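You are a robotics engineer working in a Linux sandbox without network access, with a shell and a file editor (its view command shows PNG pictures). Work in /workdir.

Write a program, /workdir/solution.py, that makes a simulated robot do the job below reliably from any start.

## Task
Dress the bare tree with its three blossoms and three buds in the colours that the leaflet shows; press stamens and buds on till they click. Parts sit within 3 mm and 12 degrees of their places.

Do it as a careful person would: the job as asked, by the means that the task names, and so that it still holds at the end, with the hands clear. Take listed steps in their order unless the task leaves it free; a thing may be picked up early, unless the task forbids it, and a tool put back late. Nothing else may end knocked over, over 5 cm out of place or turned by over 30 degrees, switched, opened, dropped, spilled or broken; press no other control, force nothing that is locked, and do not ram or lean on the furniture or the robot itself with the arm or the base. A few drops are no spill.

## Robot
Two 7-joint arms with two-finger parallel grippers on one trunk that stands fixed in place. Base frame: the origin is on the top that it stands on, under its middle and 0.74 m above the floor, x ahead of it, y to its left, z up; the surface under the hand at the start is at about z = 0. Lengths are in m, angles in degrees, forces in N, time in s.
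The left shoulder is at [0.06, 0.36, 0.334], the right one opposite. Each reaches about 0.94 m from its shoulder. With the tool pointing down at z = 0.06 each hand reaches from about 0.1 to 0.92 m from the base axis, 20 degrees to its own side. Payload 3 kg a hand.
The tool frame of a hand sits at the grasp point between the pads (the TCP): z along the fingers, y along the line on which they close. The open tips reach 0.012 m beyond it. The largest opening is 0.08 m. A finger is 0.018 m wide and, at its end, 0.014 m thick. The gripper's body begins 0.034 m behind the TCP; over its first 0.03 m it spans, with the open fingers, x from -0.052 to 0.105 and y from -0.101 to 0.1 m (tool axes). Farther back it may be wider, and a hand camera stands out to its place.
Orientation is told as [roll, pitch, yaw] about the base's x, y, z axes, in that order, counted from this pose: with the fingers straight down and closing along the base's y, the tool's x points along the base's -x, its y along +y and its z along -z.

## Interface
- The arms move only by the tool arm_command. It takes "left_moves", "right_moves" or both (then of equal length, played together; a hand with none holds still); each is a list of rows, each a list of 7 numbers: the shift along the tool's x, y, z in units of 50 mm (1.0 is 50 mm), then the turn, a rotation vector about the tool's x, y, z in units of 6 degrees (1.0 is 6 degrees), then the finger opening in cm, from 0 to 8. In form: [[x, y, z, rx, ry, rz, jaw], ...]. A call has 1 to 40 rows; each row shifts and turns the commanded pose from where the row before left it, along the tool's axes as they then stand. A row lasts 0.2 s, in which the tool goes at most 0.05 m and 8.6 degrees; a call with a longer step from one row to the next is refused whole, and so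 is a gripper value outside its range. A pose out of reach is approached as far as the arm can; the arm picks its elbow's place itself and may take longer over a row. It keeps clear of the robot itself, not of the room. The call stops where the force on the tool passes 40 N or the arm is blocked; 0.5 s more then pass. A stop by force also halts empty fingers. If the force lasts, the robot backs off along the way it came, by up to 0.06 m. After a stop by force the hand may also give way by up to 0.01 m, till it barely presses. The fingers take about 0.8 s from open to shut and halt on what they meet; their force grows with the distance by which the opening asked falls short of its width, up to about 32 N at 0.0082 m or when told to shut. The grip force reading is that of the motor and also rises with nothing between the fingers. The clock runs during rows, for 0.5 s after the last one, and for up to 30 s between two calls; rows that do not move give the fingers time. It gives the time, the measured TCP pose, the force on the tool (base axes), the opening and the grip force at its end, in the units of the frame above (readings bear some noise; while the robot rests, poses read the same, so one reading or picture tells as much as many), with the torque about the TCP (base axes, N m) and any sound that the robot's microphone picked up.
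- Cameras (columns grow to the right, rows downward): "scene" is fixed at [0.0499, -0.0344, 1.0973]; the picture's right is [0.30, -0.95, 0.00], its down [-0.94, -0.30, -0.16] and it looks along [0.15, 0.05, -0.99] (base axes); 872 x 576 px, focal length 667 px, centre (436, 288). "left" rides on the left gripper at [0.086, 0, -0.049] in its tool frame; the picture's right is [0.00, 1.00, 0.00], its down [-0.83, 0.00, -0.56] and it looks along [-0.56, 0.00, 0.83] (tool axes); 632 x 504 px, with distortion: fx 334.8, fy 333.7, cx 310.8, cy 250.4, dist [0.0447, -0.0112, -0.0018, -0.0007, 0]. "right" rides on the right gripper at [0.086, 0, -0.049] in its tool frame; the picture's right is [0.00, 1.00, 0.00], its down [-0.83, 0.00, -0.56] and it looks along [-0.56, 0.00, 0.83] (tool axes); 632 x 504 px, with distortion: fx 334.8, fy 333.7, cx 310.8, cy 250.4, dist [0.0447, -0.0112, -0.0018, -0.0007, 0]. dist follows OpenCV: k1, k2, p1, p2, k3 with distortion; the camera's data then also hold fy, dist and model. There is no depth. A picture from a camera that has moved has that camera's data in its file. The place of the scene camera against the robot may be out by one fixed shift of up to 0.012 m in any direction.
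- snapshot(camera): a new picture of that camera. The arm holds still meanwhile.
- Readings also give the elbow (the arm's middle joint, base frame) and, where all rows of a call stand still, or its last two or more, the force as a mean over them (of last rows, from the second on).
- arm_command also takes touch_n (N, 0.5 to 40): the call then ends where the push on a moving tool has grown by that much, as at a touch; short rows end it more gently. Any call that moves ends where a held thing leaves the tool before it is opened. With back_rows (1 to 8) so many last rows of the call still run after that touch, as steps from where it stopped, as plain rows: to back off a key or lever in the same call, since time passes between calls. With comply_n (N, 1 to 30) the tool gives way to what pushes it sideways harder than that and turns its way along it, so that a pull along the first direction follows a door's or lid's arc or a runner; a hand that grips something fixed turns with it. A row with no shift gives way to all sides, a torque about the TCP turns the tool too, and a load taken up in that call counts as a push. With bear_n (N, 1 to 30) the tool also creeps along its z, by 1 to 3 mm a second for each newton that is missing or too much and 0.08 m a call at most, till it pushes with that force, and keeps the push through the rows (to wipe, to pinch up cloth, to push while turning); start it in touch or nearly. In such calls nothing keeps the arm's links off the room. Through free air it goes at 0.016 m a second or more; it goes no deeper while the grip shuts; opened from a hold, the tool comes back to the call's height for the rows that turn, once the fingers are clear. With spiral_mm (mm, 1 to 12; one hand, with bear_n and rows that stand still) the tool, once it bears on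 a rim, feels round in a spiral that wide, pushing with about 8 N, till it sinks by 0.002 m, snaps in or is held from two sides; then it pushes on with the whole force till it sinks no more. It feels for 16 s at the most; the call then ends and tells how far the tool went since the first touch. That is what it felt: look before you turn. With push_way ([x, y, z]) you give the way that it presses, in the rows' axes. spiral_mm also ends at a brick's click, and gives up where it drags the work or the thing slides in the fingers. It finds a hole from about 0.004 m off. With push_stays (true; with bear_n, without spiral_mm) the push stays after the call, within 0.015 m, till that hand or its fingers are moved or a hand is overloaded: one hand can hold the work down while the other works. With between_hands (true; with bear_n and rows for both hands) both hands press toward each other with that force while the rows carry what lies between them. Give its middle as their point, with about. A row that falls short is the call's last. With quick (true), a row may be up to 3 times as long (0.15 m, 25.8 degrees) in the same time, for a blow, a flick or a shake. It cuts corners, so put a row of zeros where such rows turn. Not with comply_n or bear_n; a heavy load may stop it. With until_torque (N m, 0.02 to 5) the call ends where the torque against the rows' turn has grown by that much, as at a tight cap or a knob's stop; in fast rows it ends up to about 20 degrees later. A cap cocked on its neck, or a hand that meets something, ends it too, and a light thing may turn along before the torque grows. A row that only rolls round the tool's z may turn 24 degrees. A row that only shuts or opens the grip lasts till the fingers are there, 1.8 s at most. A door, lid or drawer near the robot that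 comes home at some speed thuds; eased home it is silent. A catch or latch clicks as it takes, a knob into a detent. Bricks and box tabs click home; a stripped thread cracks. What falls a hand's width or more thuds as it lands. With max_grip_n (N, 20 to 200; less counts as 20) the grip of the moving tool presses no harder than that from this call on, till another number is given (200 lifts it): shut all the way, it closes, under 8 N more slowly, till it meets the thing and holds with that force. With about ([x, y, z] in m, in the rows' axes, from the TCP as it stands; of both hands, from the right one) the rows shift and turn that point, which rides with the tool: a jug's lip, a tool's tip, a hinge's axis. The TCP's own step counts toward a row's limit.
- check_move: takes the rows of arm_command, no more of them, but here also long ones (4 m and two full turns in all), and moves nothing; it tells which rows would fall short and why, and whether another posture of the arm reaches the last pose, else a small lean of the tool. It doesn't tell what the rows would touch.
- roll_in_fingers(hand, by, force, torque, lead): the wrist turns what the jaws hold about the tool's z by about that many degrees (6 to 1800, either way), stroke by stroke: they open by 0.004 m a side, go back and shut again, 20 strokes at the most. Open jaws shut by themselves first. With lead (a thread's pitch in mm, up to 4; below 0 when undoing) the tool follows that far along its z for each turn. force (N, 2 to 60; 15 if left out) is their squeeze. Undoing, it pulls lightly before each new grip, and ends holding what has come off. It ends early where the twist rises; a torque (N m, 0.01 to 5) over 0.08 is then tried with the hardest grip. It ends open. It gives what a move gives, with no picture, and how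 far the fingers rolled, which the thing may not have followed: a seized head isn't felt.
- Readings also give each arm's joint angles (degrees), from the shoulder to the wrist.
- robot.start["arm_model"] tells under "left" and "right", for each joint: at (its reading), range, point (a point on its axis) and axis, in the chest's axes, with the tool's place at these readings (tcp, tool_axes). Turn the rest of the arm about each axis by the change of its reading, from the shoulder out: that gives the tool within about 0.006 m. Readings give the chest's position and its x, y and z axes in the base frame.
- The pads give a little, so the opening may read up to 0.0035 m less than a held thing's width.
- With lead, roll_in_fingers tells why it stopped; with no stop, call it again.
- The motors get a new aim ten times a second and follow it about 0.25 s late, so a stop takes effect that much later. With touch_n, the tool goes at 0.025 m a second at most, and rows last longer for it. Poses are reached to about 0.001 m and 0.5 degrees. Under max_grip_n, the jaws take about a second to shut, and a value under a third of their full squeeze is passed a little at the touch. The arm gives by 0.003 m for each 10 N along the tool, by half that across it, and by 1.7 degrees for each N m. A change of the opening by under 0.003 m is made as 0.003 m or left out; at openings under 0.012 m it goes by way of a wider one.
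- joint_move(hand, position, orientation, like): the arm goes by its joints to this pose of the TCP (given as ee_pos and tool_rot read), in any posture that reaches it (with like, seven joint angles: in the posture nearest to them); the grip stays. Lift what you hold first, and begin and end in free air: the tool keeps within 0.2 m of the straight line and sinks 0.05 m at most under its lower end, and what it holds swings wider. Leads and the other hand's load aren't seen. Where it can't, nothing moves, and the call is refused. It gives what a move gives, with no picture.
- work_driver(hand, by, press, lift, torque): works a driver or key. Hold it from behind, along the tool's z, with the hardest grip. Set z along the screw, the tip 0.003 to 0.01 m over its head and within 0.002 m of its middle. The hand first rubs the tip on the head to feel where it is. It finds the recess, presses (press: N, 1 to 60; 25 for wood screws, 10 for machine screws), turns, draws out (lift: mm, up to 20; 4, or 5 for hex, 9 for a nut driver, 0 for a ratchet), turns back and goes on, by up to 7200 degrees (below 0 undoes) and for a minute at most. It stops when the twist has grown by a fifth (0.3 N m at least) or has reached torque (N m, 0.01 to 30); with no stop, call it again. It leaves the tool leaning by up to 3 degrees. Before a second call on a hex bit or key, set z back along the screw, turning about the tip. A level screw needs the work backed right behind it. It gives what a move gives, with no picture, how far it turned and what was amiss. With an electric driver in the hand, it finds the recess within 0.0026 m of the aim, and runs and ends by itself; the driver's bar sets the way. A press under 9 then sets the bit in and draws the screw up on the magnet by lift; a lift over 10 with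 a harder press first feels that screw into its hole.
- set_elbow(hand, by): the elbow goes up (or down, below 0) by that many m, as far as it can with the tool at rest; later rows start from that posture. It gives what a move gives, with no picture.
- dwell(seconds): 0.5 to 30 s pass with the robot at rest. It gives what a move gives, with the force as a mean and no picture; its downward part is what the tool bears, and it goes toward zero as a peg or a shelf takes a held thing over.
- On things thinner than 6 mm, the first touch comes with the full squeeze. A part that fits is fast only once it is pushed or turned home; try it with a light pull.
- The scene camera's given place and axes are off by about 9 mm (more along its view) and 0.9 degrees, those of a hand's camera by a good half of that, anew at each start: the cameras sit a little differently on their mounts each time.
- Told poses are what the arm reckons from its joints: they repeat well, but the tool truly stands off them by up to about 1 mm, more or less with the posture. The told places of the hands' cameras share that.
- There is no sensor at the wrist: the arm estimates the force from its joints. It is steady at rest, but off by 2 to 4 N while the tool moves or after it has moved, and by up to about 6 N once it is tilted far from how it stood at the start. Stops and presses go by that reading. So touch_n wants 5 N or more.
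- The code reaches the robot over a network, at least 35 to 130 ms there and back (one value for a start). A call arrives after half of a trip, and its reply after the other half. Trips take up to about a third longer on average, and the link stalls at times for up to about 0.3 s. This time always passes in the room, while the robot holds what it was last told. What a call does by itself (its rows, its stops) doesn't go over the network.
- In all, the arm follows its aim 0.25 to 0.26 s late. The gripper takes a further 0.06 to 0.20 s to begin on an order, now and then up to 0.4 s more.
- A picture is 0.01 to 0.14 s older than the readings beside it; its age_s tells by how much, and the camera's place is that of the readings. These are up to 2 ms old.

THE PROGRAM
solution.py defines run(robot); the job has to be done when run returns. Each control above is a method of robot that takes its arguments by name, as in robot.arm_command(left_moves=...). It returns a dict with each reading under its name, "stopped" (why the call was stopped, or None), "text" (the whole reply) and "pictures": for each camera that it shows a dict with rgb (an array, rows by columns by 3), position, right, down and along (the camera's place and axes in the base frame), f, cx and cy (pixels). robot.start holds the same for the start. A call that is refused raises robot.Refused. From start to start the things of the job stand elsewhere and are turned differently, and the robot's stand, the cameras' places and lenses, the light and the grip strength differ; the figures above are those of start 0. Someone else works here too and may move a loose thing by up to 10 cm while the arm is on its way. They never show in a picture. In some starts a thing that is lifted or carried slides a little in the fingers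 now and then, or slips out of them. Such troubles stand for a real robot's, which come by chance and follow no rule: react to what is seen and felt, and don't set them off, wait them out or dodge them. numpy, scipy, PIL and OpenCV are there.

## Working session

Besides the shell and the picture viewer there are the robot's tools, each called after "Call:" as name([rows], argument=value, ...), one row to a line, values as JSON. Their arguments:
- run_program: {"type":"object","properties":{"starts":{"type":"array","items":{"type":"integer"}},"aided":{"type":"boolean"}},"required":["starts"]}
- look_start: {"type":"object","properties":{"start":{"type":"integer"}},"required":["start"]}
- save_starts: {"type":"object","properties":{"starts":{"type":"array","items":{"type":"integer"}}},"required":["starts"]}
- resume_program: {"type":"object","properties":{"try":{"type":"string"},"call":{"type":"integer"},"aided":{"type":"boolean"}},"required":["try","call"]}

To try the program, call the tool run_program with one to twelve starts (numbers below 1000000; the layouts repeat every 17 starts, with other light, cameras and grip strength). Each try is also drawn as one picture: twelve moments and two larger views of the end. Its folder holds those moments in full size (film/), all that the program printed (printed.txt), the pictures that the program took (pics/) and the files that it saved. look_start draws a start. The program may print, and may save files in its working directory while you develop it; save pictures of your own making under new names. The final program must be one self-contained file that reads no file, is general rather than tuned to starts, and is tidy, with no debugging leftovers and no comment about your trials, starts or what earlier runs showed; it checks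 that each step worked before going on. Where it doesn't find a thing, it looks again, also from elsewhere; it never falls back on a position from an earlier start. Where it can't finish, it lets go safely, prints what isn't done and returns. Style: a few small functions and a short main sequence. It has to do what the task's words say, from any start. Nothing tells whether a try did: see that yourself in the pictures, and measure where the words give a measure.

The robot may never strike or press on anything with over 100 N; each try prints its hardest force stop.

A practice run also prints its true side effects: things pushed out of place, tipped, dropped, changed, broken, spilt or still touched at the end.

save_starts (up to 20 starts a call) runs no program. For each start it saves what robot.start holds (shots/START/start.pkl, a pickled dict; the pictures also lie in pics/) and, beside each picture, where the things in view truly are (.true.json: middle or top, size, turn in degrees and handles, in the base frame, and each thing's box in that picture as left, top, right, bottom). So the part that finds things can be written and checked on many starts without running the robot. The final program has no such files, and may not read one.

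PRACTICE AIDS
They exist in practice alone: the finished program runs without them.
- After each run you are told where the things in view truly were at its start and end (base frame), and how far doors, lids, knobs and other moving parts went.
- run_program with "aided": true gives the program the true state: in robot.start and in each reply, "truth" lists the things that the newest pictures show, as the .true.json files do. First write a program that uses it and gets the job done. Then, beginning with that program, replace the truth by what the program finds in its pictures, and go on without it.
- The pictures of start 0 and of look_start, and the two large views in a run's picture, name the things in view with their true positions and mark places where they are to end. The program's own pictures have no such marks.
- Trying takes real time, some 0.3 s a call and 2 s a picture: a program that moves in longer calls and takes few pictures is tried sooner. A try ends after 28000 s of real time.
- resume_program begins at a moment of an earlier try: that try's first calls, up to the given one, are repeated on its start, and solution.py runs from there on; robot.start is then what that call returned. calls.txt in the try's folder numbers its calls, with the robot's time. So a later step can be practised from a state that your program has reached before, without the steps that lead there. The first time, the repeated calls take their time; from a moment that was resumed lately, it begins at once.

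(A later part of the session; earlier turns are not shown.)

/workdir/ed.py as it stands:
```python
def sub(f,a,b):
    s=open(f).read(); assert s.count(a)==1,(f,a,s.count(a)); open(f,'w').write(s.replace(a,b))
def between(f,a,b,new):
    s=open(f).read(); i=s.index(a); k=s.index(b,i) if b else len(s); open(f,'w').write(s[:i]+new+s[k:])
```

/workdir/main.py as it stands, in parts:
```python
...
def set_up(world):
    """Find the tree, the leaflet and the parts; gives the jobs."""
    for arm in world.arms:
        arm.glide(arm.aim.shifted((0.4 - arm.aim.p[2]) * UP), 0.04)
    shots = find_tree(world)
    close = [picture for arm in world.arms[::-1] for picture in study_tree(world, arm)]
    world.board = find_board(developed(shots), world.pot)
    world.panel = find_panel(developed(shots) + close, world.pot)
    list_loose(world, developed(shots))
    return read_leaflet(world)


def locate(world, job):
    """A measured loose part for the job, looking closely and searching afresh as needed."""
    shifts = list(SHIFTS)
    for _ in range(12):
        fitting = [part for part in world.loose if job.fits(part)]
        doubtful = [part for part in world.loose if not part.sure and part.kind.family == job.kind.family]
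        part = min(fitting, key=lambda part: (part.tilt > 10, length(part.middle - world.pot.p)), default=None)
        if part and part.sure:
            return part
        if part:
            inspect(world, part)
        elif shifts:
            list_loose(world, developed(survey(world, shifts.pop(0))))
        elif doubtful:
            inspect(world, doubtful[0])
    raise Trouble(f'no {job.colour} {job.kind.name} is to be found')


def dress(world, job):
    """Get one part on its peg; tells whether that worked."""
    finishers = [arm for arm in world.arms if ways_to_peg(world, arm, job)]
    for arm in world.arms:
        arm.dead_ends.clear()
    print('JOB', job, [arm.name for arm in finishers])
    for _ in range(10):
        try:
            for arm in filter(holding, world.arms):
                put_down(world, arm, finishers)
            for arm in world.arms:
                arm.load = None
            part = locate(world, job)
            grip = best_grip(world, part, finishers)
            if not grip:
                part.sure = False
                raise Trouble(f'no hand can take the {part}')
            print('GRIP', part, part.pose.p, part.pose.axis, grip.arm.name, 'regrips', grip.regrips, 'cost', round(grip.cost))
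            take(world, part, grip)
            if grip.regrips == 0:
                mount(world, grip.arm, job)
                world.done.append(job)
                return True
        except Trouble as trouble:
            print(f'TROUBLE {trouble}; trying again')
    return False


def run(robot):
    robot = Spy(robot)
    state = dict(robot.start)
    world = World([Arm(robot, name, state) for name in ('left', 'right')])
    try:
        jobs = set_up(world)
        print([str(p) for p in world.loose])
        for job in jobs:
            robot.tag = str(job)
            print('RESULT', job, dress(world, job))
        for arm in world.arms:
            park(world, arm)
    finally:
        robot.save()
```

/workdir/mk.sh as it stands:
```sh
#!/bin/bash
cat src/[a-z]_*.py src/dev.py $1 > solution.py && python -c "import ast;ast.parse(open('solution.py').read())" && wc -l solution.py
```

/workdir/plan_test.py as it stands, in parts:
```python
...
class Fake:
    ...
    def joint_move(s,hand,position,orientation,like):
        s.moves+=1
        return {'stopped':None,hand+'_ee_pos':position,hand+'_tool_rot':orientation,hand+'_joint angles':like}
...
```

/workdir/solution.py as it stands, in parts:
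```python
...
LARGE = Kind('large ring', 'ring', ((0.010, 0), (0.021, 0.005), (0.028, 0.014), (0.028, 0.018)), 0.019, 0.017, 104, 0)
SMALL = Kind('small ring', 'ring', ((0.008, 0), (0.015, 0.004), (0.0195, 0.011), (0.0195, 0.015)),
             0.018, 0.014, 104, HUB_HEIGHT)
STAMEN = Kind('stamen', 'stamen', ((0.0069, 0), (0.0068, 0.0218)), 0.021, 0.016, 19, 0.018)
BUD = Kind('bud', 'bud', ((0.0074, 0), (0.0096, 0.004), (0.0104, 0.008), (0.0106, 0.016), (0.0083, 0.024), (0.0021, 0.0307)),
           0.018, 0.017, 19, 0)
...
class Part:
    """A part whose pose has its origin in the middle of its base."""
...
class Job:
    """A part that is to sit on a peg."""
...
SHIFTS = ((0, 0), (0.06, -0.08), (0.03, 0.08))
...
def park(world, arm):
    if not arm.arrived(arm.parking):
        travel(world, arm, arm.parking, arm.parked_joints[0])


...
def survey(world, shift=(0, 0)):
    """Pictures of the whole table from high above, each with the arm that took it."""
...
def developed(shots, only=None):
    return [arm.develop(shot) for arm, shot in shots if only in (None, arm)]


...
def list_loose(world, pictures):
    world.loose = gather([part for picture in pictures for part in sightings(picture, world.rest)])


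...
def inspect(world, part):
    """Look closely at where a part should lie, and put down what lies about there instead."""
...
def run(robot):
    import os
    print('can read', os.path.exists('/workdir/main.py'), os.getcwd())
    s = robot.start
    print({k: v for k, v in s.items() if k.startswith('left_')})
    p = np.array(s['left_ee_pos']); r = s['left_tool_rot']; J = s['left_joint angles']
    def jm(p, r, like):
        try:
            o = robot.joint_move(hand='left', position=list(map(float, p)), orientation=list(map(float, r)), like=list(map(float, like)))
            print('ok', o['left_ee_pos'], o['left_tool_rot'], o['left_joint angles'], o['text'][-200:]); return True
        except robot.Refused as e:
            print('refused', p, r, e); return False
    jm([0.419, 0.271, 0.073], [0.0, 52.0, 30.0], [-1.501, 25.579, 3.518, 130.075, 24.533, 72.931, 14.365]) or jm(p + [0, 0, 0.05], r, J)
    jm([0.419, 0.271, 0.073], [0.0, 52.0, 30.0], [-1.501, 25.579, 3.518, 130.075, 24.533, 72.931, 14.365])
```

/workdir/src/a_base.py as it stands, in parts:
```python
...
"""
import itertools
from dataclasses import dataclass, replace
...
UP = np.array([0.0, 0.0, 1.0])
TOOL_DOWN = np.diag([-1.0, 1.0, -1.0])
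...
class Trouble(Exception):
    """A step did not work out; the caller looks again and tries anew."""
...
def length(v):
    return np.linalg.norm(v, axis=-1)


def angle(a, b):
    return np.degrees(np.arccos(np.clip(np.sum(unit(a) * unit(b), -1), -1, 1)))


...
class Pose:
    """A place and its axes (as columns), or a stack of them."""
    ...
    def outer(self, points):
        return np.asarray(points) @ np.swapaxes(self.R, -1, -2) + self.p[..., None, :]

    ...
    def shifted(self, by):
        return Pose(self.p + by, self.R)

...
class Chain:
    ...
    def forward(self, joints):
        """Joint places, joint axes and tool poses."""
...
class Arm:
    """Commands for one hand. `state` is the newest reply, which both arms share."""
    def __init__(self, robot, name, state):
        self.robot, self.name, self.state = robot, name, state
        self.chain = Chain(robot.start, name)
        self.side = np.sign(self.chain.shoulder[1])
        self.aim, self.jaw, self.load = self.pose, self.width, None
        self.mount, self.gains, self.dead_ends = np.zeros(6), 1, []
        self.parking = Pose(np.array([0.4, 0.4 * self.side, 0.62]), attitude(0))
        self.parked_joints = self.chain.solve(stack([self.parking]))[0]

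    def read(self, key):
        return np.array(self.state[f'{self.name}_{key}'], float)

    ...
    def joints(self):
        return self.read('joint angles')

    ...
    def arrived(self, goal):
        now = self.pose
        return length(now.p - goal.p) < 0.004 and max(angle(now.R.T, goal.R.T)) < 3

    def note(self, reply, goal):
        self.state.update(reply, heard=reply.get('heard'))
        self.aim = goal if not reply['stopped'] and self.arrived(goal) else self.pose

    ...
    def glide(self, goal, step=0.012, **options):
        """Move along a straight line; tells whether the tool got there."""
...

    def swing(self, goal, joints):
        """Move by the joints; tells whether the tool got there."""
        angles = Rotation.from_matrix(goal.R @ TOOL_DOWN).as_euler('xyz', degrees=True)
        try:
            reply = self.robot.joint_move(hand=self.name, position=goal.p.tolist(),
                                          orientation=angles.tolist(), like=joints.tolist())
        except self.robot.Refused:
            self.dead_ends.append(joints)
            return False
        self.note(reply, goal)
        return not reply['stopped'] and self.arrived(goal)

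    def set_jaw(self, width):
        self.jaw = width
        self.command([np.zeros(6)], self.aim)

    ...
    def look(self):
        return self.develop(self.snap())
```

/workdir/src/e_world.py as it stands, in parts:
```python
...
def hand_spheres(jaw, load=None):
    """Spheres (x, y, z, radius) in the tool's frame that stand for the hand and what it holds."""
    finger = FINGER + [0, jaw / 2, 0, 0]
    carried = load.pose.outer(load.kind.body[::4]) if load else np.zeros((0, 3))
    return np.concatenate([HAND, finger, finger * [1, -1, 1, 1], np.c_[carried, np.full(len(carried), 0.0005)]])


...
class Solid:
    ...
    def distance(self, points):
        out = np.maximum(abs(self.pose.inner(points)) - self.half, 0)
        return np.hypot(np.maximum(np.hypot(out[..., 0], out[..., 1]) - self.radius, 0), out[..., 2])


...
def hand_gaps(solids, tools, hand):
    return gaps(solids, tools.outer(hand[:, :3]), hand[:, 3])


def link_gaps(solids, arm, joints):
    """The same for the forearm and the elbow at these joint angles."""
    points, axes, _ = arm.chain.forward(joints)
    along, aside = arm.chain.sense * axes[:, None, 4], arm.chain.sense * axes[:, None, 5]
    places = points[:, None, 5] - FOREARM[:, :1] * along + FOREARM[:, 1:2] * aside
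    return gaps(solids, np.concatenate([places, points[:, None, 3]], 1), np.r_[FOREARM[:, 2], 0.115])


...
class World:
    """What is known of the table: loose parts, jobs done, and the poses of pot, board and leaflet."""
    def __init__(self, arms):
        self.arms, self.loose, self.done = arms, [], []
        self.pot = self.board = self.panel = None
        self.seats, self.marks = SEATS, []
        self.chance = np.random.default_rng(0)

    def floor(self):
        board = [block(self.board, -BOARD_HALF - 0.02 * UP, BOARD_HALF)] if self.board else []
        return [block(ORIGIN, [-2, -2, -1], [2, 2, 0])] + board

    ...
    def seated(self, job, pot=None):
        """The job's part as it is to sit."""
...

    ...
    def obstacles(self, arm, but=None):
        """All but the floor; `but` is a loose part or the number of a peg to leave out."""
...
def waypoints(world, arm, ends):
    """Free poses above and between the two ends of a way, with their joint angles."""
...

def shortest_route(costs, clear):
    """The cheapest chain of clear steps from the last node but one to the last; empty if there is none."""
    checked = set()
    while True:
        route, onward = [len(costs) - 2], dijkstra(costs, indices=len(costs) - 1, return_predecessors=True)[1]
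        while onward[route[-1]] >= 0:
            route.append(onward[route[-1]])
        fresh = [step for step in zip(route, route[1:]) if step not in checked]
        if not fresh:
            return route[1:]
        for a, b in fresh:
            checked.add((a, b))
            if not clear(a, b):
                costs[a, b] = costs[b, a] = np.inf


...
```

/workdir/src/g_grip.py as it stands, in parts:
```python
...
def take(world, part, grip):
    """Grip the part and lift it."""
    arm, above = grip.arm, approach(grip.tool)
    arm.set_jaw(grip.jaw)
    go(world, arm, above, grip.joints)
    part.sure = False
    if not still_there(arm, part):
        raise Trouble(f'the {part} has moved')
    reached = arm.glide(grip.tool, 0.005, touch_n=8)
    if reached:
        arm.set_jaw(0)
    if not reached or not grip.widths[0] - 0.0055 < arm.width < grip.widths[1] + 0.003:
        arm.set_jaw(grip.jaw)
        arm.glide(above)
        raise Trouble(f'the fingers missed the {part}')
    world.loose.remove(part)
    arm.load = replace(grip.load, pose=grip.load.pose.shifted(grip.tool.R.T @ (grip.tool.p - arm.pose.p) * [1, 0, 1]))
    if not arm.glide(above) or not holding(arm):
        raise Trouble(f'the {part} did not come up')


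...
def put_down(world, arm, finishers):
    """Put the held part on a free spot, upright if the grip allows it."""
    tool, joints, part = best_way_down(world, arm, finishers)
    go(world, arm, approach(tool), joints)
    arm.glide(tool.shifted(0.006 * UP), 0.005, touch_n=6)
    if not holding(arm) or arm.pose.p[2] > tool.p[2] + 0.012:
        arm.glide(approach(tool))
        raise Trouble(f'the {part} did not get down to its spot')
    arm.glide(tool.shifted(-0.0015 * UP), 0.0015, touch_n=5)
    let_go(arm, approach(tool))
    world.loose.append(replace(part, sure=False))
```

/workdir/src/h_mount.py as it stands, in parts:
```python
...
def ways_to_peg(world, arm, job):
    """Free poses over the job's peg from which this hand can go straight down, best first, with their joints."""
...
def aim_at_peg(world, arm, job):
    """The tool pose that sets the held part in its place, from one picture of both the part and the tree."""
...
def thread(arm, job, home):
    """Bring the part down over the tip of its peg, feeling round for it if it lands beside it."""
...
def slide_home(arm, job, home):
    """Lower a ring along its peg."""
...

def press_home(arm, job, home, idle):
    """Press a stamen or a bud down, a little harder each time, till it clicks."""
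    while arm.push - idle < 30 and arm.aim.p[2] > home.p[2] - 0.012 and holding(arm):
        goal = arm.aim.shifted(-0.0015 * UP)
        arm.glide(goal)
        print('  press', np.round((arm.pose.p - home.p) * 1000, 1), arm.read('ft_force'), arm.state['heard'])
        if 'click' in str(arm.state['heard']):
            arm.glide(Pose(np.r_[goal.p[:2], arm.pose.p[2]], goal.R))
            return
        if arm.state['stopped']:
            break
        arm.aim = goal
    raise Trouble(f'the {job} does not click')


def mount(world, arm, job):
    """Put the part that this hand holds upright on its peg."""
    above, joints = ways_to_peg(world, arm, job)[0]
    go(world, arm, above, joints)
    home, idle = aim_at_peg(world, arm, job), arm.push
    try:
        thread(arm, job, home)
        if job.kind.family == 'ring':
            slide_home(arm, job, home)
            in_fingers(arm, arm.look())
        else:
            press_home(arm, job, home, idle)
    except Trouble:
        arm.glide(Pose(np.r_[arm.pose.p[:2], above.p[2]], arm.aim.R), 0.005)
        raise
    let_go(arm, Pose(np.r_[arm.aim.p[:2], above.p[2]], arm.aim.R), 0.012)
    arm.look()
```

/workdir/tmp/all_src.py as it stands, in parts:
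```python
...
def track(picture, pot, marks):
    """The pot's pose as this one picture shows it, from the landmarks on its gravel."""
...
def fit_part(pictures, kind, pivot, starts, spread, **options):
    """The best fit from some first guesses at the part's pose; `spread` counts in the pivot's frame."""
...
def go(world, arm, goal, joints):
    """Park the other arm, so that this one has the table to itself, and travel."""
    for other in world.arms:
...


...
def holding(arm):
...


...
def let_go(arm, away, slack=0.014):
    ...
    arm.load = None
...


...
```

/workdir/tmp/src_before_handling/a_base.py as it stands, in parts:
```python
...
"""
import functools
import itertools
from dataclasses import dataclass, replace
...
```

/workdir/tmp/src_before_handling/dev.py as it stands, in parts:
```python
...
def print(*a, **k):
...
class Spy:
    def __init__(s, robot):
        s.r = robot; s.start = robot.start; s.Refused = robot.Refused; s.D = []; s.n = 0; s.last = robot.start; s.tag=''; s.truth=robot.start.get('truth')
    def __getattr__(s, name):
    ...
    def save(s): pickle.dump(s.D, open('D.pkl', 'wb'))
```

```bash
cd /workdir && python - <<'E'
from ed import *
between('src/e_world.py','def shortest_route(',None,'''def next_step(costs, clear, here):
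    """The first step of the cheapest chain of clear steps from this node to the last one, or None."""
    while True:
        route, onward = [here], dijkstra(costs, indices=len(costs) - 1, return_predecessors=True)[1]
        while onward[route[-1]] >= 0:
            route.append(onward[route[-1]])
        blocked = next((step for step in zip(route, route[1:]) if not clear(*step)), None)
        if not blocked:
            return route[1] if route[1:] else None
        costs[blocked] = costs[blocked[::-1]] = np.inf


def travel(world, arm, goal, joints):
    """Take the hand to a pose by the shortest way through waypoints that touches nothing."""
    solids, hand = world.obstacles(arm) + world.floor(), hand_spheres(max(arm.jaw, arm.width), arm.load)
    poses, angles = waypoints(world, arm, [arm.pose, goal])
    poses, angles = [*poses, arm.pose, goal], np.vstack([angles, arm.joints, joints])

    @functools.cache
    def clear(a, b):
        path = np.linspace(angles[a], angles[b], 8 + int(abs(angles[a] - angles[b]).sum() / 4))
        tools = arm.chain.forward(path)[2]
        room = np.minimum(hand_gaps(solids, tools, hand), link_gaps(solids, arm, path))
        near_end = [room[k] - 0.002 + 0.1 * length(tools.p - tools.p[k]) for k in (0, -1)]
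        bulge = tools.p - np.linspace(tools.p[0], tools.p[-1], len(path))
        return (room >= np.minimum(np.min(near_end, 0), 0.012)).all() and length(bulge).max() < 0.17 \\
            and tools.p[:, 2].min() > tools.p[[0, -1], 2].min() - 0.035

    here, costs, refusals = len(angles) - 2, length(angles[:, None] - angles) + 10, 0
    while here != len(angles) - 1:
        step = next_step(costs, clear, here)
        if step is None or refusals > 5:
            arm.dead_ends.append(joints)
            raise Trouble(f'the {arm.name} arm finds no free way')
        if arm.swing(poses[step], angles[step]):
            here = step
        else:
            long = costs[here] > 0.6 * costs[here, step]
            costs[here, long] = costs[long, here] = np.inf
            refusals += 1


''')
between('src/a_base.py','    def swing(','    def set_jaw','''    def swing(self, goal, joints):
        """Move by the joints; tells whether the robot took the order."""
        angles = Rotation.from_matrix(goal.R @ TOOL_DOWN).as_euler('xyz', degrees=True)
        try:
            reply = self.robot.joint_move(hand=self.name, position=goal.p.tolist(),
                                          orientation=angles.tolist(), like=joints.tolist())
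        except self.robot.Refused:
            return False
        self.note(reply, goal)
        if reply['stopped'] or not self.arrived(goal):
            raise Trouble(f'the {self.name} arm stopped on its way')
        return True

''')
sub('src/a_base.py','import itertools','import functools\nimport itertools')
sub('src/g_grip.py','''    world.loose.append(replace(part, sure=False))
''','''    world.loose.append(replace(part, sure=False))
    world.focus = part.middle
''')
sub('src/g_grip.py','''    world.loose.remove(part)
    arm.load''','''    world.loose.remove(part)
    world.focus = part.middle
    arm.load''')
sub('src/e_world.py','''        self.pot = self.board = self.panel = None
''','''        self.pot = self.board = self.panel = self.focus = None
''')
between('main.py','def locate(','def dress(','''def awkwardness(world, part):
    """Least for the part that was handled last, then for those with most room around them."""
    if world.focus is not None:
        return length(part.middle - world.focus)
    return -min(solid.distance(part.middle) for solid in world.obstacles(world.arms[0], but=part))


def locate(world, job):
    """A measured loose part for the job, looking closely and searching afresh as needed."""
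    shifts = list(SHIFTS)
    for _ in range(12):
        doubtful = [part for part in world.loose if not part.sure and part.kind.family == job.kind.family]
        part = min(filter(job.fits, world.loose), key=lambda part: awkwardness(world, part), default=None)
        if part and part.sure:
            return part
        if part:
            world.focus = part.middle
            inspect(world, part)
        elif shifts:
            list_loose(world, developed(survey(world, shifts.pop(0))))
        elif doubtful:
            inspect(world, doubtful[0])
    raise Trouble(f'no {job.colour} {job.kind.name} is to be found')


''')
sub('main.py','''    for arm in world.arms:
        arm.dead_ends.clear()
''','''    world.focus = None
    for arm in world.arms:
        arm.dead_ends.clear()
''')
between('main.py','def run(',None,'''def run(robot):
    robot = Spy(robot)
    state = dict(robot.start)
    world = World([Arm(robot, name, state) for name in ('left', 'right')])
    try:
        jobs = restore(world) or set_up(world)
        print([str(p) for p in world.loose])
        for job in jobs:
            if job in world.done: continue
            robot.tag = str(job)
            keep(robot, world, jobs)
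            print('RESULT', job, dress(world, job))
        for arm in world.arms:
            park(world, arm)
    finally:
        robot.save()
''')
open('src/dev.py','a').write('''
import os
RESUME = None
def _pose(p): return None if p is None else (p.p, p.R)
def _kind(n): return {k.name: k for k in (LARGE, SMALL, STAMEN, BUD)}[n]
def keep(robot, w, jobs):
    job = lambda j: (j.peg, j.kind.name, j.colour)
    d = dict(poses={k: _pose(getattr(w, k)) for k in ('pot', 'board', 'panel')}, seats=w.seats, marks=w.marks, jobs=[job(j) for j in jobs], done=[job(j) for j in w.done],
             loose=[(p.kind.name, p.colour, _pose(p.pose), p.sure) for p in w.loose], arms=[(a.mount, a.gains, _pose(a.aim), a.jaw) for a in w.arms])
    os.makedirs('world', exist_ok=True); pickle.dump(d, open(f'world/{robot.n}.pkl', 'wb')); print('KEPT', robot.n)
def restore(w, path=None):
    path = path or RESUME
    if not path: return None
    d = pickle.load(open(path, 'rb')); job = lambda j: Job(j[0], _kind(j[1]), j[2])
    for k, v in d['poses'].items(): setattr(w, k, Pose(*v))
    w.seats, w.marks, w.done = d['seats'], d['marks'], [job(j) for j in d['done']]
    w.loose = [Part(_kind(n), c, Pose(*p), s) for n, c, p, s in d['loose']]
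    for a, (a.mount, a.gains, aim, a.jaw) in zip(w.arms, d['arms']): a.aim = Pose(*aim)
    return [job(j) for j in d['jobs']]
''')
sub('src/dev.py',"s.start = robot.start;","s.start = {**robot.start, 'arm_model': robot.start.get('arm_model') or pickle.load(open('/workdir/shots/%d/start.pkl' % (int(os.getcwd().split('start')[-1]) % 17), 'rb'))['arm_model']};")
open('mk.sh','w').write('''#!/bin/bash
cat src/[a-z]_*.py src/dev.py $1 > solution.py
[ -n "$2" ] && echo "RESUME = '/workdir/runs/$2.pkl'" >> solution.py
python -c "import ast;ast.parse(open('solution.py').read())" && wc -l solution.py
''')
E
bash mk.sh main.py
```

```text
1599 solution.py
```

Call:
run_program(starts=[1,2], aided=true)

```text
start 1: the program ran to its end; ended at 851 s after 548 calls; force stops 42, the hardest at 69 N; side effects: tree stamen2 is still touched; picture: runs/018_start1/film.png
truly, at the start (base frame, m): large petal ring middle [0.311, 0.248, 0.018], turned 148.0 degrees; large petal ring middle [0.481, 0.21, 0.018], turned -18.0 degrees; small petal ring middle [0.479, 0.344, 0.017], turned -79.0 degrees; large petal ring middle [0.216, 0.285, 0.018], turned -40.0 degrees; small petal ring middle [0.293, 0.44, 0.008], turned 18.0 degrees; stamen middle [0.218, -0.08, 0.016], turned -179.0 degrees; flower bud middle [0.227, -0.181, 0.02], turned -2.0 degrees; stamen middle [0.439, 0.141, 0.016], turned -157.0 degrees; flower bud middle [0.206, -0.035, 0.02], turned 124.0 degrees; stamen middle [0.489, -0.004, 0.016], turned -158.0 degrees; flower bud middle [0.172, -0.285, 0.011], turned 31.0 degrees; blossom tree leaflet middle [0.63, 0.02, 0.133], turned -90.0 degrees; bare tree middle [0.322, 0.02, 0.087], turned -90.0 degrees; grey project board middle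 [0.35, 0.02, 0.005], turned -90.0 degrees
truly, at the end (base frame, m): large petal ring middle [0.292, -0.019, 0.122], turned 72.0 degrees; small petal ring middle [0.292, -0.019, 0.13], turned -48.0 degrees; large petal ring middle [0.326, -0.101, 0.136], turned -25.0 degrees; small petal ring middle [0.326, -0.101, 0.144], turned -95.0 degrees; large petal ring middle [0.376, -0.173, 0.116], turned 9.0 degrees; small petal ring middle [0.376, -0.174, 0.124], turned 108.0 degrees; stamen middle [0.219, -0.078, 0.016], turned 94.0 degrees; flower bud middle [0.225, -0.183, 0.02], turned -90.0 degrees; stamen middle [0.414, 0.229, 0.016], turned 123.0 degrees; flower bud middle [0.205, -0.039, 0.02], turned -160.0 degrees; stamen middle [0.403, -0.4, 0.614], turned -14.0 degrees; flower bud middle [0.172, -0.285, 0.011], turned 31.0 degrees

start 2: the program ran to its end; ended at 946 s after 597 calls; force stops 13, the hardest at 106 N; side effects: none; picture: runs/018_start2/film.png
truly, at the start (base frame, m): large petal ring middle [0.346, 0.254, 0.018], turned 14.0 degrees; small petal ring middle [0.214, 0.404, 0.017], turned -143.0 degrees; large petal ring middle [0.476, 0.102, 0.018], turned -74.0 degrees; small petal ring middle [0.281, 0.502, 0.008], turned 109.0 degrees; small petal ring middle [0.625, 0.336, 0.008], turned -113.0 degrees; stamen middle [0.221, -0.286, 0.016], turned -41.0 degrees; flower bud middle [0.449, -0.081, 0.02], turned -64.0 degrees; stamen middle [0.475, -0.281, 0.016], turned -51.0 degrees; flower bud middle [0.185, -0.087, 0.01], turned 177.0 degrees; stamen middle [0.495, -0.109, 0.016], turned 105.0 degrees; flower bud middle [0.217, -0.245, 0.02], turned -111.0 degrees; blossom tree leaflet middle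 [0.625, 0.054, 0.133], turned -91.0 degrees; grey project board middle [0.35, 0.07, 0.005], turned -90.0 degrees; bare tree middle [0.322, 0.07, 0.087], turned -90.0 degrees
truly, at the end (base frame, m): large petal ring middle [0.461, 0.122, 0.122], turned -58.0 degrees; small petal ring middle [0.461, 0.122, 0.13], turned 136.0 degrees; large petal ring middle [0.424, 0.041, 0.136], turned -131.0 degrees; small petal ring middle [0.548, 0.046, 0.01], turned -124.0 degrees; large petal ring middle [0.406, -0.045, 0.116], turned 108.0 degrees; small petal ring middle [0.405, -0.045, 0.124], turned -159.0 degrees; stamen middle [0.221, -0.289, 0.016], turned -117.0 degrees; flower bud middle [0.545, -0.1, 0.011], turned 32.0 degrees; stamen middle [0.321, 0.39, 0.016], turned 30.0 degrees; flower bud middle [0.466, -0.087, 0.151], turned -11.0 degrees; stamen middle [0.551, -0.127, 0.007], turned 0.0 degrees; flower bud middle [0.217, -0.243, 0.02], turned 170.0 degrees
```

```bash
cd /workdir && cat > lg.sh <<'E'
#!/bin/bash
# summary of a run's log
grep -nE 'TROUBLE|RESULT.*False|REFUSED|force on the tool passed|blocked|HEARD|left the tool|spiral|Error|NOT DONE' runs/$1/log.txt | cut -c1-${3:-170} | head -${2:-30}
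E
chmod +x lg.sh; ./lg.sh 018_start1 14 220; echo; ./lg.sh 018_start2 14 220
```

```text
277:   [257] REFUSED joint_move it found no way there; nothing moved {'hand': 'left', 'position': [0.411, 0.279, 0.074], 'orientation': [0.0, 52.0, 60.0], 'like': [-9.881, 19.572, 5.424, 141.851, 44.895, 62.703, 18.356]}
279:   [259] REFUSED joint_move it found no way there; nothing moved {'hand': 'left', 'position': [0.411, 0.279, 0.074], 'orientation': [0.0, 52.0, 60.0], 'like': [-9.881, 19.572, 5.424, 141.851, 44.895, 62.703, 18.356]}
281:   [261] t=394.9 joint left [0.391, 0.2727, 0.0859] [-0.2, 17.6, -58.1] F[-1.1, 0.4, -1.3] w=0.0 err 24.3 dq 65.5 J [14, 4, 4, 157, -21, 35, -22] stopped (left hand): the held thing left the tool; the commanded pose 
282:TROUBLE the left arm stopped on its way; trying again
313:   [292] REFUSED joint_move it found no way there; nothing moved {'hand': 'right', 'position': [0.36, -0.281, 0.074], 'orientation': [0.0, 52.0, -90.0], 'like': [-10.142, 9.523, 3.57, 160.35, 75.622, 53.273, 12.698]}
315:   [294] REFUSED joint_move it found no way there; nothing moved {'hand': 'right', 'position': [0.36, -0.281, 0.074], 'orientation': [0.0, 52.0, -90.0], 'like': [-10.142, 9.523, 3.57, 160.35, 75.622, 53.273, 12.698]}
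317:   [296] REFUSED joint_move it found no way there; nothing moved {'hand': 'right', 'position': [0.36, -0.281, 0.074], 'orientation': [0.0, 52.0, -90.0], 'like': [-10.142, 9.523, 3.57, 160.35, 75.622, 53.273, 12.698]}
319:   [298] REFUSED joint_move it found no way there; nothing moved {'hand': 'right', 'position': [0.36, -0.281, 0.074], 'orientation': [0.0, 52.0, -90.0], 'like': [-10.142, 9.523, 3.57, 160.35, 75.622, 53.273, 12.698]}
349:   [323] t=491.9 arm_c right [0.2978, 0.1116, 0.1519] [1.2, 1.4, 30.1] F[1.7, 0.6, 8.4] w=0.0126   HEARD snap
366:TROUBLE the yellow stamen on peg 1 does not click; trying again
367:   [332] t=502.8 joint right [0.2974, 0.2108, 0.1556] [0.2, 0.4, 48.3] F[-2.9, -0.5, 2.7] w=0.0133 err 90.9 dq 13.5 J [67, 25, 0, 112, 0, 44, 19] stopped (right hand): the force on the tool passed its limit at 50 N (
368:TROUBLE the right arm stopped on its way; trying again
369:   [333] t=504.9 joint right [0.3049, 0.2306, 0.1518] [-0.1, 0.8, 50.7] F[-0.8, 1.3, 0.2] w=0.0133 err 100.3 dq 19.4 J [66, 29, 1, 106, 0, 46, 17] stopped (right hand): the force on the tool passed its limit at 42 N 
370:TROUBLE the right arm stopped on its way; trying again

332:   [306] t=465.4 arm_c right [0.2987, 0.1626, 0.152] [-1.3, 1.1, 10.0] F[1.0, -2.0, 8.8] w=0.0128   HEARD snap
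347:TROUBLE the yellow stamen on peg 1 does not click; trying again
348:   [314] t=475.6 joint right [0.3684, 0.2746, 0.1524] [-0.4, 0.6, 23.0] F[-0.8, -3.7, -1.7] w=0.0131 err 85.4 dq 15.8 J [63, 39, 1, 88, -1, 54, 42] stopped (right hand): the force on the tool passed its limit at 44 N
349:TROUBLE the right arm stopped on its way; trying again
350:   [315] t=477.4 joint right [0.3706, 0.2853, 0.1532] [-0.5, 0.2, 24.9] F[0.7, 2.4, -0.4] w=0.0131 err 76.6 dq 9.8 J [63, 41, 2, 85, -2, 55, 40] stopped (right hand): the force on the tool passed its limit at 48 N (t
351:TROUBLE the right arm stopped on its way; trying again
352:   [316] t=479.2 joint right [0.3711, 0.2849, 0.1523] [-0.9, 0.6, 25.5] F[1.5, 1.6, 1.7] w=0.0131 err 76.0 dq 9.4 J [63, 42, 2, 84, -2, 56, 40] stopped (right hand): the force on the tool passed its limit at 51 N (th
353:TROUBLE the right arm stopped on its way; trying again
354:   [317] t=481.2 joint right [0.3758, 0.3065, 0.1503] [-0.9, 0.5, 26.7] F[1.7, 1.1, 0.1] w=0.0131 err 83.0 dq 13.5 J [63, 46, 2, 76, -2, 59, 39] stopped (right hand): the force on the tool passed its limit at 41 N (t
355:TROUBLE the right arm stopped on its way; trying again
357:TROUBLE the right arm stopped on its way; trying again
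359:TROUBLE the right arm stopped on its way; trying again
361:TROUBLE the right arm stopped on its way; trying again
376:   [335] t=518.7 joint left [0.3726, 0.3456, 0.0828] [-4.0, 13.3, -68.3] F[4.6, 0.2, -0.2] w=0.0278 err 13.4 dq 12.9 J [-4, 0, 8, 164, -23, 27, -43] stopped (left hand): the force on the tool passed its limit at 52 N
```

```bash
cd /workdir && sed -n '274,284p;338,368p' runs/018_start1/log.txt | cut -c1-250; grep -n -i 'HEARD' runs/018_start2/log.txt | cut -c1-200; sed -n '326,336p' runs/018_start2/log.txt | cut -c1-200
```

```text
   [254] t=384.5 arm_c left [0.3994, 0.2613, 0.025] [0.0, -27.9, 140.4] F[0.1, -0.2, -0.1] w=0.0269   
   [255] t=385.7 arm_c left [0.3994, 0.2613, 0.025] [0.0, -27.9, 140.4] F[0.0, -0.2, -0.1] w=0.0129   
   [256] t=387.4 arm_c left [0.409, 0.2534, 0.0731] [0.1, -27.9, 140.4] F[0.0, -0.1, -2.3] w=0.0129   
   [257] REFUSED joint_move it found no way there; nothing moved {'hand': 'left', 'position': [0.411, 0.279, 0.074], 'orientation': [0.0, 52.0, 60.0], 'like': [-9.881, 19.572, 5.424, 141.851, 44.895, 62.703, 18.356]}
   [258] t=389.2 joint left [0.4418, 0.2541, 0.0844] [0.1, -27.9, 140.4] F[-2.8, -1.6, -3.2] w=0.0129 err 0.3 dq 2.4 J [18, 16, 1, 138, -12, 53, -191]  
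   [259] REFUSED joint_move it found no way there; nothing moved {'hand': 'left', 'position': [0.411, 0.279, 0.074], 'orientation': [0.0, 52.0, 60.0], 'like': [-9.881, 19.572, 5.424, 141.851, 44.895, 62.703, 18.356]}
   [260] t=390.4 joint left [0.4091, 0.2535, 0.12] [0.0, -27.9, 140.4] F[0.6, -0.5, -2.2] w=0.0129 err 0.1 dq 2.8 J [19, 7, 2, 144, -11, 56, -191]  
   [261] t=394.9 joint left [0.391, 0.2727, 0.0859] [-0.2, 17.6, -58.1] F[-1.1, 0.4, -1.3] w=0.0 err 24.3 dq 65.5 J [14, 4, 4, 157, -21, 35, -22] stopped (left hand): the held thing left the tool; the commanded pose is now the measured  
TROUBLE the left arm stopped on its way; trying again
   [262] t=397.7 joint left [0.4001, 0.4002, 0.6204] [0.0, 0.1, 0.0] F[-1.4, -0.5, -0.3] w=0.0 err 0.5 dq 0.5 J [-6, -31, 0, 106, 0, 105, -6]  
   [263] t=400.1 joint right [0.4864, -0.003, 0.1102] [-0.1, 4.9, 40.0] F[-1.7, -0.7, -0.6] w=0.0496 err 0.4 dq 1.0 J [39, 23, 1, 122, -1, 40, 0]  
   [317] t=484.7 joint right [0.2974, 0.1127, 0.1896] [-0.2, 0.1, 30.0] F[0.3, 1.3, 0.9] w=0.0126 err 0.6 dq 1.0 J [62, 8, 1, 131, 0, 41, 34]  
track [ 0.2 -0.5  0.7] [-0.06 -0.06 -0.11]
in fingers yellow stamen was [-0.3  0.  20.6] is [-0.9 -0.4 20.7] [1.7 1.4] 0.55
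   [319] t=486.7 arm_c right [0.2976, 0.1118, 0.164] [1.3, 1.6, 30.1] F[-0.2, 1.5, 1.8] w=0.0126   
  off [-0.   0.2  4.2]
   [320] t=489.5 arm_c right [0.2981, 0.1112, 0.1541] [1.3, 1.4, 30.1] F[2.5, 1.8, 2.8] w=0.0126   
  depth [ 0.5 -0.4 -5.7] [2.5 1.8 2.8]
   [321] t=490.3 arm_c right [0.2979, 0.1116, 0.1533] [1.3, 1.4, 30.1] F[2.2, 1.9, 3.9] w=0.0126   
  press [ 0.3 -0.   1.5] [2.2 1.9 3.9] None
   [322] t=491.1 arm_c right [0.2979, 0.1116, 0.1531] [1.3, 1.4, 30.1] F[2.0, 1.5, 5.6] w=0.0126   
  press [ 0.3 -0.   1.3] [2.  1.5 5.6] None
   [323] t=491.9 arm_c right [0.2978, 0.1116, 0.1519] [1.2, 1.4, 30.1] F[1.7, 0.6, 8.4] w=0.0126   HEARD snap
  press [ 0.2 -0.   0.1] [1.7 0.6 8.4] snap
   [324] t=492.7 arm_c right [0.2978, 0.1116, 0.1519] [1.2, 1.4, 30.1] F[1.1, -0.3, 10.3] w=0.0126   
  press [ 0.2 -0.   0.1] [ 1.1 -0.3 10.3] None
   [325] t=493.5 arm_c right [0.2977, 0.1117, 0.1519] [1.2, 1.4, 30.1] F[0.0, -2.1, 14.8] w=0.0126   
  press [0.1 0.1 0.1] [ 0.  -2.1 14.8] None
   [326] t=494.3 arm_c right [0.2977, 0.1118, 0.1519] [1.3, 1.4, 30.1] F[-0.5, -3.3, 17.2] w=0.0126   
  press [0.1 0.2 0.1] [-0.5 -3.3 17.2] None
   [327] t=495.2 arm_c right [0.2977, 0.1119, 0.1518] [1.3, 1.3, 30.1] F[-1.7, -5.3, 21.9] w=0.0129   
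  press [0.1 0.3 0. ] [-1.7 -5.3 21.9] None
   [328] t=496.0 arm_c right [0.2978, 0.112, 0.1515] [1.3, 1.3, 30.1] F[-1.8, -6.3, 23.5] w=0.0129   
  press [ 0.2  0.4 -0.3] [-1.8 -6.3 23.5] None
   [329] t=496.8 arm_c right [0.2978, 0.1121, 0.1514] [1.3, 1.2, 30.1] F[-2.4, -7.4, 26.2] w=0.0129   
  press [ 0.2  0.5 -0.4] [-2.4 -7.4 26.2] None
   [330] t=497.6 arm_c right [0.298, 0.1122, 0.1512] [1.2, 1.2, 30.1] F[-3.3, -9.3, 30.9] w=0.0129   
  press [ 0.4  0.6 -0.6] [-3.3 -9.3 30.9] None
   [331] t=500.4 arm_c right [0.2971, 0.1105, 0.1882] [1.7, 1.6, 30.1] F[0.1, -1.5, -16.4] w=0.0129   
TROUBLE the yellow stamen on peg 1 does not click; trying again
   [332] t=502.8 joint right [0.2974, 0.2108, 0.1556] [0.2, 0.4, 48.3] F[-2.9, -0.5, 2.7] w=0.0133 err 90.9 dq 13.5 J [67, 25, 0, 112, 0, 44, 19] stopped (right hand): the force on the tool passed its limit at 50 N (the readings are fro HEARD pop
TROUBLE the right arm stopped on its way; trying again
332:   [306] t=465.4 arm_c right [0.2987, 0.1626, 0.152] [-1.3, 1.1, 10.0] F[1.0, -2.0, 8.8] w=0.0128   HEARD snap
348:   [314] t=475.6 joint right [0.3684, 0.2746, 0.1524] [-0.4, 0.6, 23.0] F[-0.8, -3.7, -1.7] w=0.0131 err 85.4 dq 15.8 J [63, 39, 1, 88, -1, 54, 42] stopped (right hand): the force on the tool pass
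518:   [438] t=699.2 joint left [0.3707, 0.3708, 0.0684] [0.1, 52.3, -60.0] F[1.3, 1.0, -2.4] w=0.0138 err 0.9 dq 1.1 J [18, 18, -3, 146, -37, 64, -13]  HEARD thud
690:   [585] t=929.5 arm_c right [0.3707, 0.0391, 0.1533] [-0.1, 0.1, 39.7] F[-1.1, -0.8, 8.0] w=0.0198   HEARD snap
   [303] t=463.1 arm_c right [0.2983, 0.1624, 0.153] [-1.5, 1.2, 10.0] F[-1.0, 0.7, 0.7] w=0.0128   
  press [ 0.3 -0.3  1.5] [-1.   0.7  0.7] None
   [304] t=463.9 arm_c right [0.2983, 0.1626, 0.1529] [-1.4, 1.2, 10.0] F[-1.5, 0.0, 3.8] w=0.0128   
  press [ 0.3 -0.1  1.4] [-1.5  0.   3.8] None
   [305] t=464.7 arm_c right [0.2983, 0.1626, 0.1527] [-1.3, 1.1, 10.0] F[-0.5, -0.3, 5.1] w=0.0128   
  press [ 0.3 -0.1  1.2] [-0.5 -0.3  5.1] None
   [306] t=465.4 arm_c right [0.2987, 0.1626, 0.152] [-1.3, 1.1, 10.0] F[1.0, -2.0, 8.8] w=0.0128   HEARD snap
  press [ 0.7 -0.1  0.5] [ 1.  -2.   8.8] snap
   [307] t=466.2 arm_c right [0.2988, 0.1627, 0.152] [-1.3, 1.0, 10.0] F[0.3, -2.8, 11.0] w=0.0128   
  press [0.8 0.  0.5] [ 0.3 -2.8 11. ] None
   [308] t=467.0 arm_c right [0.2988, 0.1627, 0.152] [-1.2, 1.0, 10.0] F[-0.5, -4.6, 15.3] w=0.0126   
```

```bash
cd /workdir && python - <<'E'
from ed import *
sub('src/a_base.py',"""        self.state.update(reply, heard=reply.get('heard'))
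""","""        self.state.update(reply)
        self.clicked |= any(word in str(reply.get('heard')) for word in ('snap', 'click'))
""")
sub('src/a_base.py',"self.aim, self.jaw, self.load = self.pose, self.width, None","self.aim, self.jaw, self.load, self.clicked = self.pose, self.width, None, False")
sub('src/e_world.py','''        bulge = tools.p - np.linspace(tools.p[0], tools.p[-1], len(path))
        return (room >= np.minimum(np.min(near_end, 0), 0.012)).all() and length(bulge).max() < 0.17 \\
            and tools.p[:, 2].min() > tools.p[[0, -1], 2].min() - 0.035
''','''        bulge = length(tools.p - np.linspace(tools.p[0], tools.p[-1], len(path))).max()
        lowest = (tools.outer(hand[:, :3])[..., 2] - hand[:, 3]).min(1)
        sag = min(lowest[0], lowest[-1]) - lowest.min()
        return (room >= np.minimum(np.min(near_end, 0), 0.012)).all() and bulge < 0.17 and sag < 0.005 + 0.1 * lowest.min()
''')
between('src/h_mount.py','def press_home(',None,'''def press_home(arm, job, home, idle):
    """Press a stamen or a bud down, a little harder each time, till it clicks."""
    while not arm.clicked:
        goal = arm.aim.shifted(-0.0015 * UP)
        if arm.push - idle > 30 or goal.p[2] < home.p[2] - 0.014 or not holding(arm):
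            raise Trouble(f'the {job} does not click')
        arm.glide(goal)
        print('  press', np.round((arm.pose.p - home.p) * 1000, 1), arm.read('ft_force'), arm.clicked)
        arm.aim = arm.pose if arm.state['stopped'] else goal
    arm.glide(Pose(np.r_[arm.aim.p[:2], arm.pose.p[2]], arm.aim.R))


def sits(world, job, picture):
    """Whether the picture shows the job's part in its place."""
    place = world.seated(job, track(picture, world.pot, world.marks)).pose
    pose, support = fit_part([picture], job.kind, place, [place], [0.001, 0.001, 0.001, 3, 3, 0])
    print('sits', job, np.round((pose.p - place.p) * 1000, 1), round(angle(pose.axis, UP), 1), round(support, 2))
    return support > 0.3 and length(pose.p - place.p) < 0.003


def mount(world, arm, job):
    """Put the part that this hand holds upright on its peg."""
    above, joints = ways_to_peg(world, arm, job)[0]
    go(world, arm, above, joints)
    home, idle, arm.clicked = aim_at_peg(world, arm, job), arm.push, False
    try:
        thread(arm, job, home)
        if job.kind.family == 'ring':
            slide_home(arm, job, home)
        else:
            press_home(arm, job, home, idle)
    except Trouble:
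        if not arm.glide(Pose(np.r_[arm.aim.p[:2], above.p[2]], arm.aim.R), 0.003, touch_n=5):
            let_go(arm, Pose(np.r_[arm.aim.p[:2], above.p[2]], arm.aim.R), 0.012)
        raise
    let_go(arm, Pose(np.r_[arm.aim.p[:2], above.p[2]], arm.aim.R), 0.012)
    sits(world, job, arm.look())


''')
E
bash mk.sh main.py
```

```text
1606 solution.py
```

Call:
run_program(starts=[1,2,3], aided=true)

```text
start 1: the program ran to its end; ended at 673 s after 404 calls; force stops 0; side effects: none; picture: runs/019_start1/film.png
truly, at the start (base frame, m): large petal ring middle [0.311, 0.248, 0.018], turned 148.0 degrees; large petal ring middle [0.481, 0.21, 0.018], turned -18.0 degrees; small petal ring middle [0.479, 0.344, 0.017], turned -79.0 degrees; large petal ring middle [0.216, 0.285, 0.018], turned -40.0 degrees; small petal ring middle [0.293, 0.44, 0.008], turned 18.0 degrees; stamen middle [0.218, -0.08, 0.016], turned -179.0 degrees; flower bud middle [0.227, -0.181, 0.02], turned -2.0 degrees; stamen middle [0.439, 0.141, 0.016], turned -157.0 degrees; flower bud middle [0.206, -0.035, 0.02], turned 124.0 degrees; stamen middle [0.489, -0.004, 0.016], turned -158.0 degrees; flower bud middle [0.172, -0.285, 0.011], turned 31.0 degrees; blossom tree leaflet middle [0.63, 0.02, 0.133], turned -90.0 degrees; bare tree middle [0.322, 0.02, 0.087], turned -90.0 degrees; grey project board middle [0.35, 0.02, 0.005], turned -90.0 degrees
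truly, at the end (base frame, m): large petal ring middle [0.298, 0.112, 0.122], turned 119.0 degrees; small petal ring middle [0.298, 0.112, 0.13], turned -50.0 degrees; large petal ring middle [0.284, 0.024, 0.136], turned -67.0 degrees; small petal ring middle [0.284, 0.024, 0.144], turned -159.0 degrees; large petal ring middle [0.291, -0.064, 0.116], turned -50.0 degrees; small petal ring middle [0.291, -0.064, 0.124], turned -45.0 degrees; stamen middle [0.388, -0.22, 0.016], turned -89.0 degrees; flower bud middle [0.36, -0.088, 0.151], turned -27.0 degrees; stamen middle [0.399, 0.252, 0.016], turned -134.0 degrees; flower bud middle [0.204, -0.036, 0.02], turned -160.0 degrees; stamen middle [0.298, 0.112, 0.142], turned 93.0 degrees; flower bud middle [0.172, -0.285, 0.011], turned 31.0 degrees

start 2: the program ran to its end; ended at 903 s after 570 calls; force stops 0; side effects: none; picture: runs/019_start2/film.png
truly, at the start (base frame, m): large petal ring middle [0.346, 0.254, 0.018], turned 14.0 degrees; small petal ring middle [0.214, 0.404, 0.017], turned -143.0 degrees; large petal ring middle [0.476, 0.102, 0.018], turned -74.0 degrees; small petal ring middle [0.281, 0.502, 0.008], turned 109.0 degrees; small petal ring middle [0.625, 0.336, 0.008], turned -113.0 degrees; stamen middle [0.221, -0.286, 0.016], turned -41.0 degrees; flower bud middle [0.449, -0.081, 0.02], turned -64.0 degrees; stamen middle [0.475, -0.281, 0.016], turned -51.0 degrees; flower bud middle [0.185, -0.087, 0.01], turned 177.0 degrees; stamen middle [0.495, -0.109, 0.016], turned 105.0 degrees; flower bud middle [0.217, -0.245, 0.02], turned -111.0 degrees; blossom tree leaflet middle [0.625, 0.054, 0.133], turned -91.0 degrees; grey project board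 middle [0.35, 0.07, 0.005], turned -90.0 degrees; bare tree middle [0.322, 0.07, 0.087], turned -90.0 degrees
truly, at the end (base frame, m): large petal ring middle [0.298, 0.162, 0.122], turned -46.0 degrees; small petal ring middle [0.298, 0.162, 0.13], turned -103.0 degrees; large petal ring middle [0.284, 0.074, 0.136], turned -174.0 degrees; small petal ring middle [0.284, 0.075, 0.144], turned -21.0 degrees; large petal ring middle [0.29, -0.014, 0.116], turned -66.0 degrees; small petal ring middle [0.29, -0.014, 0.124], turned -162.0 degrees; stamen middle [0.29, -0.014, 0.136], turned 26.0 degrees; flower bud middle [0.36, -0.038, 0.151], turned 50.0 degrees; stamen middle [0.298, 0.162, 0.142], turned 34.0 degrees; flower bud middle [0.36, 0.036, 0.171], turned 90.0 degrees; stamen middle [0.284, 0.074, 0.156], turned 15.0 degrees; flower bud middle [0.364, 0.128, 0.159], turned 25.0 degrees

start 3: the program ran to its end; ended at 998 s after 620 calls; force stops 0; side effects: none; picture: runs/019_start3/film.png
truly, at the start (base frame, m): large petal ring middle [0.482, -0.004, 0.018], turned -146.0 degrees; small petal ring middle [0.266, 0.275, 0.017], turned 60.0 degrees; large petal ring middle [0.317, 0.452, 0.009], turned 65.0 degrees; small petal ring middle [0.582, 0.317, 0.008], turned 87.0 degrees; large petal ring middle [0.192, 0.185, 0.014], turned 177.0 degrees; small petal ring middle [0.395, 0.267, 0.017], turned -54.0 degrees; stamen middle [0.341, -0.354, 0.016], turned 56.0 degrees; flower bud middle [0.373, -0.33, 0.02], turned -177.0 degrees; stamen middle [0.182, -0.229, 0.011], turned 180.0 degrees; flower bud middle [0.308, -0.202, 0.02], turned 96.0 degrees; stamen middle [0.431, 0.1, 0.016], turned -129.0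 degrees; flower bud middle [0.474, -0.236, 0.02], turned -67.0 degrees; blossom tree leaflet middle [0.63, 0.02, 0.133], turned -90.0 degrees; grey project board middle [0.35, 0.02, 0.005], turned -90.0 degrees; bare tree middle [0.322, 0.02, 0.087], turned -90.0 degrees
truly, at the end (base frame, m): large petal ring middle [0.298, 0.112, 0.122], turned -166.0 degrees; small petal ring middle [0.298, 0.112, 0.13], turned 80.0 degrees; large petal ring middle [0.284, 0.024, 0.136], turned 55.0 degrees; small petal ring middle [0.284, 0.024, 0.144], turned 17.0 degrees; large petal ring middle [0.29, -0.064, 0.116], turned -58.0 degrees; small petal ring middle [0.29, -0.064, 0.124], turned -143.0 degrees; stamen middle [0.29, -0.064, 0.136], turned 157.0 degrees; flower bud middle [0.364, 0.078, 0.159], turned 143.0 degrees; stamen middle [0.298, 0.112, 0.142], turned 163.0 degrees; flower bud middle [0.36, -0.014, 0.171], turned -55.0 degrees; stamen middle [0.284, 0.024, 0.156], turned 26.0 degrees; flower bud middle [0.36, -0.088, 0.151], turned 96.0 degrees
```

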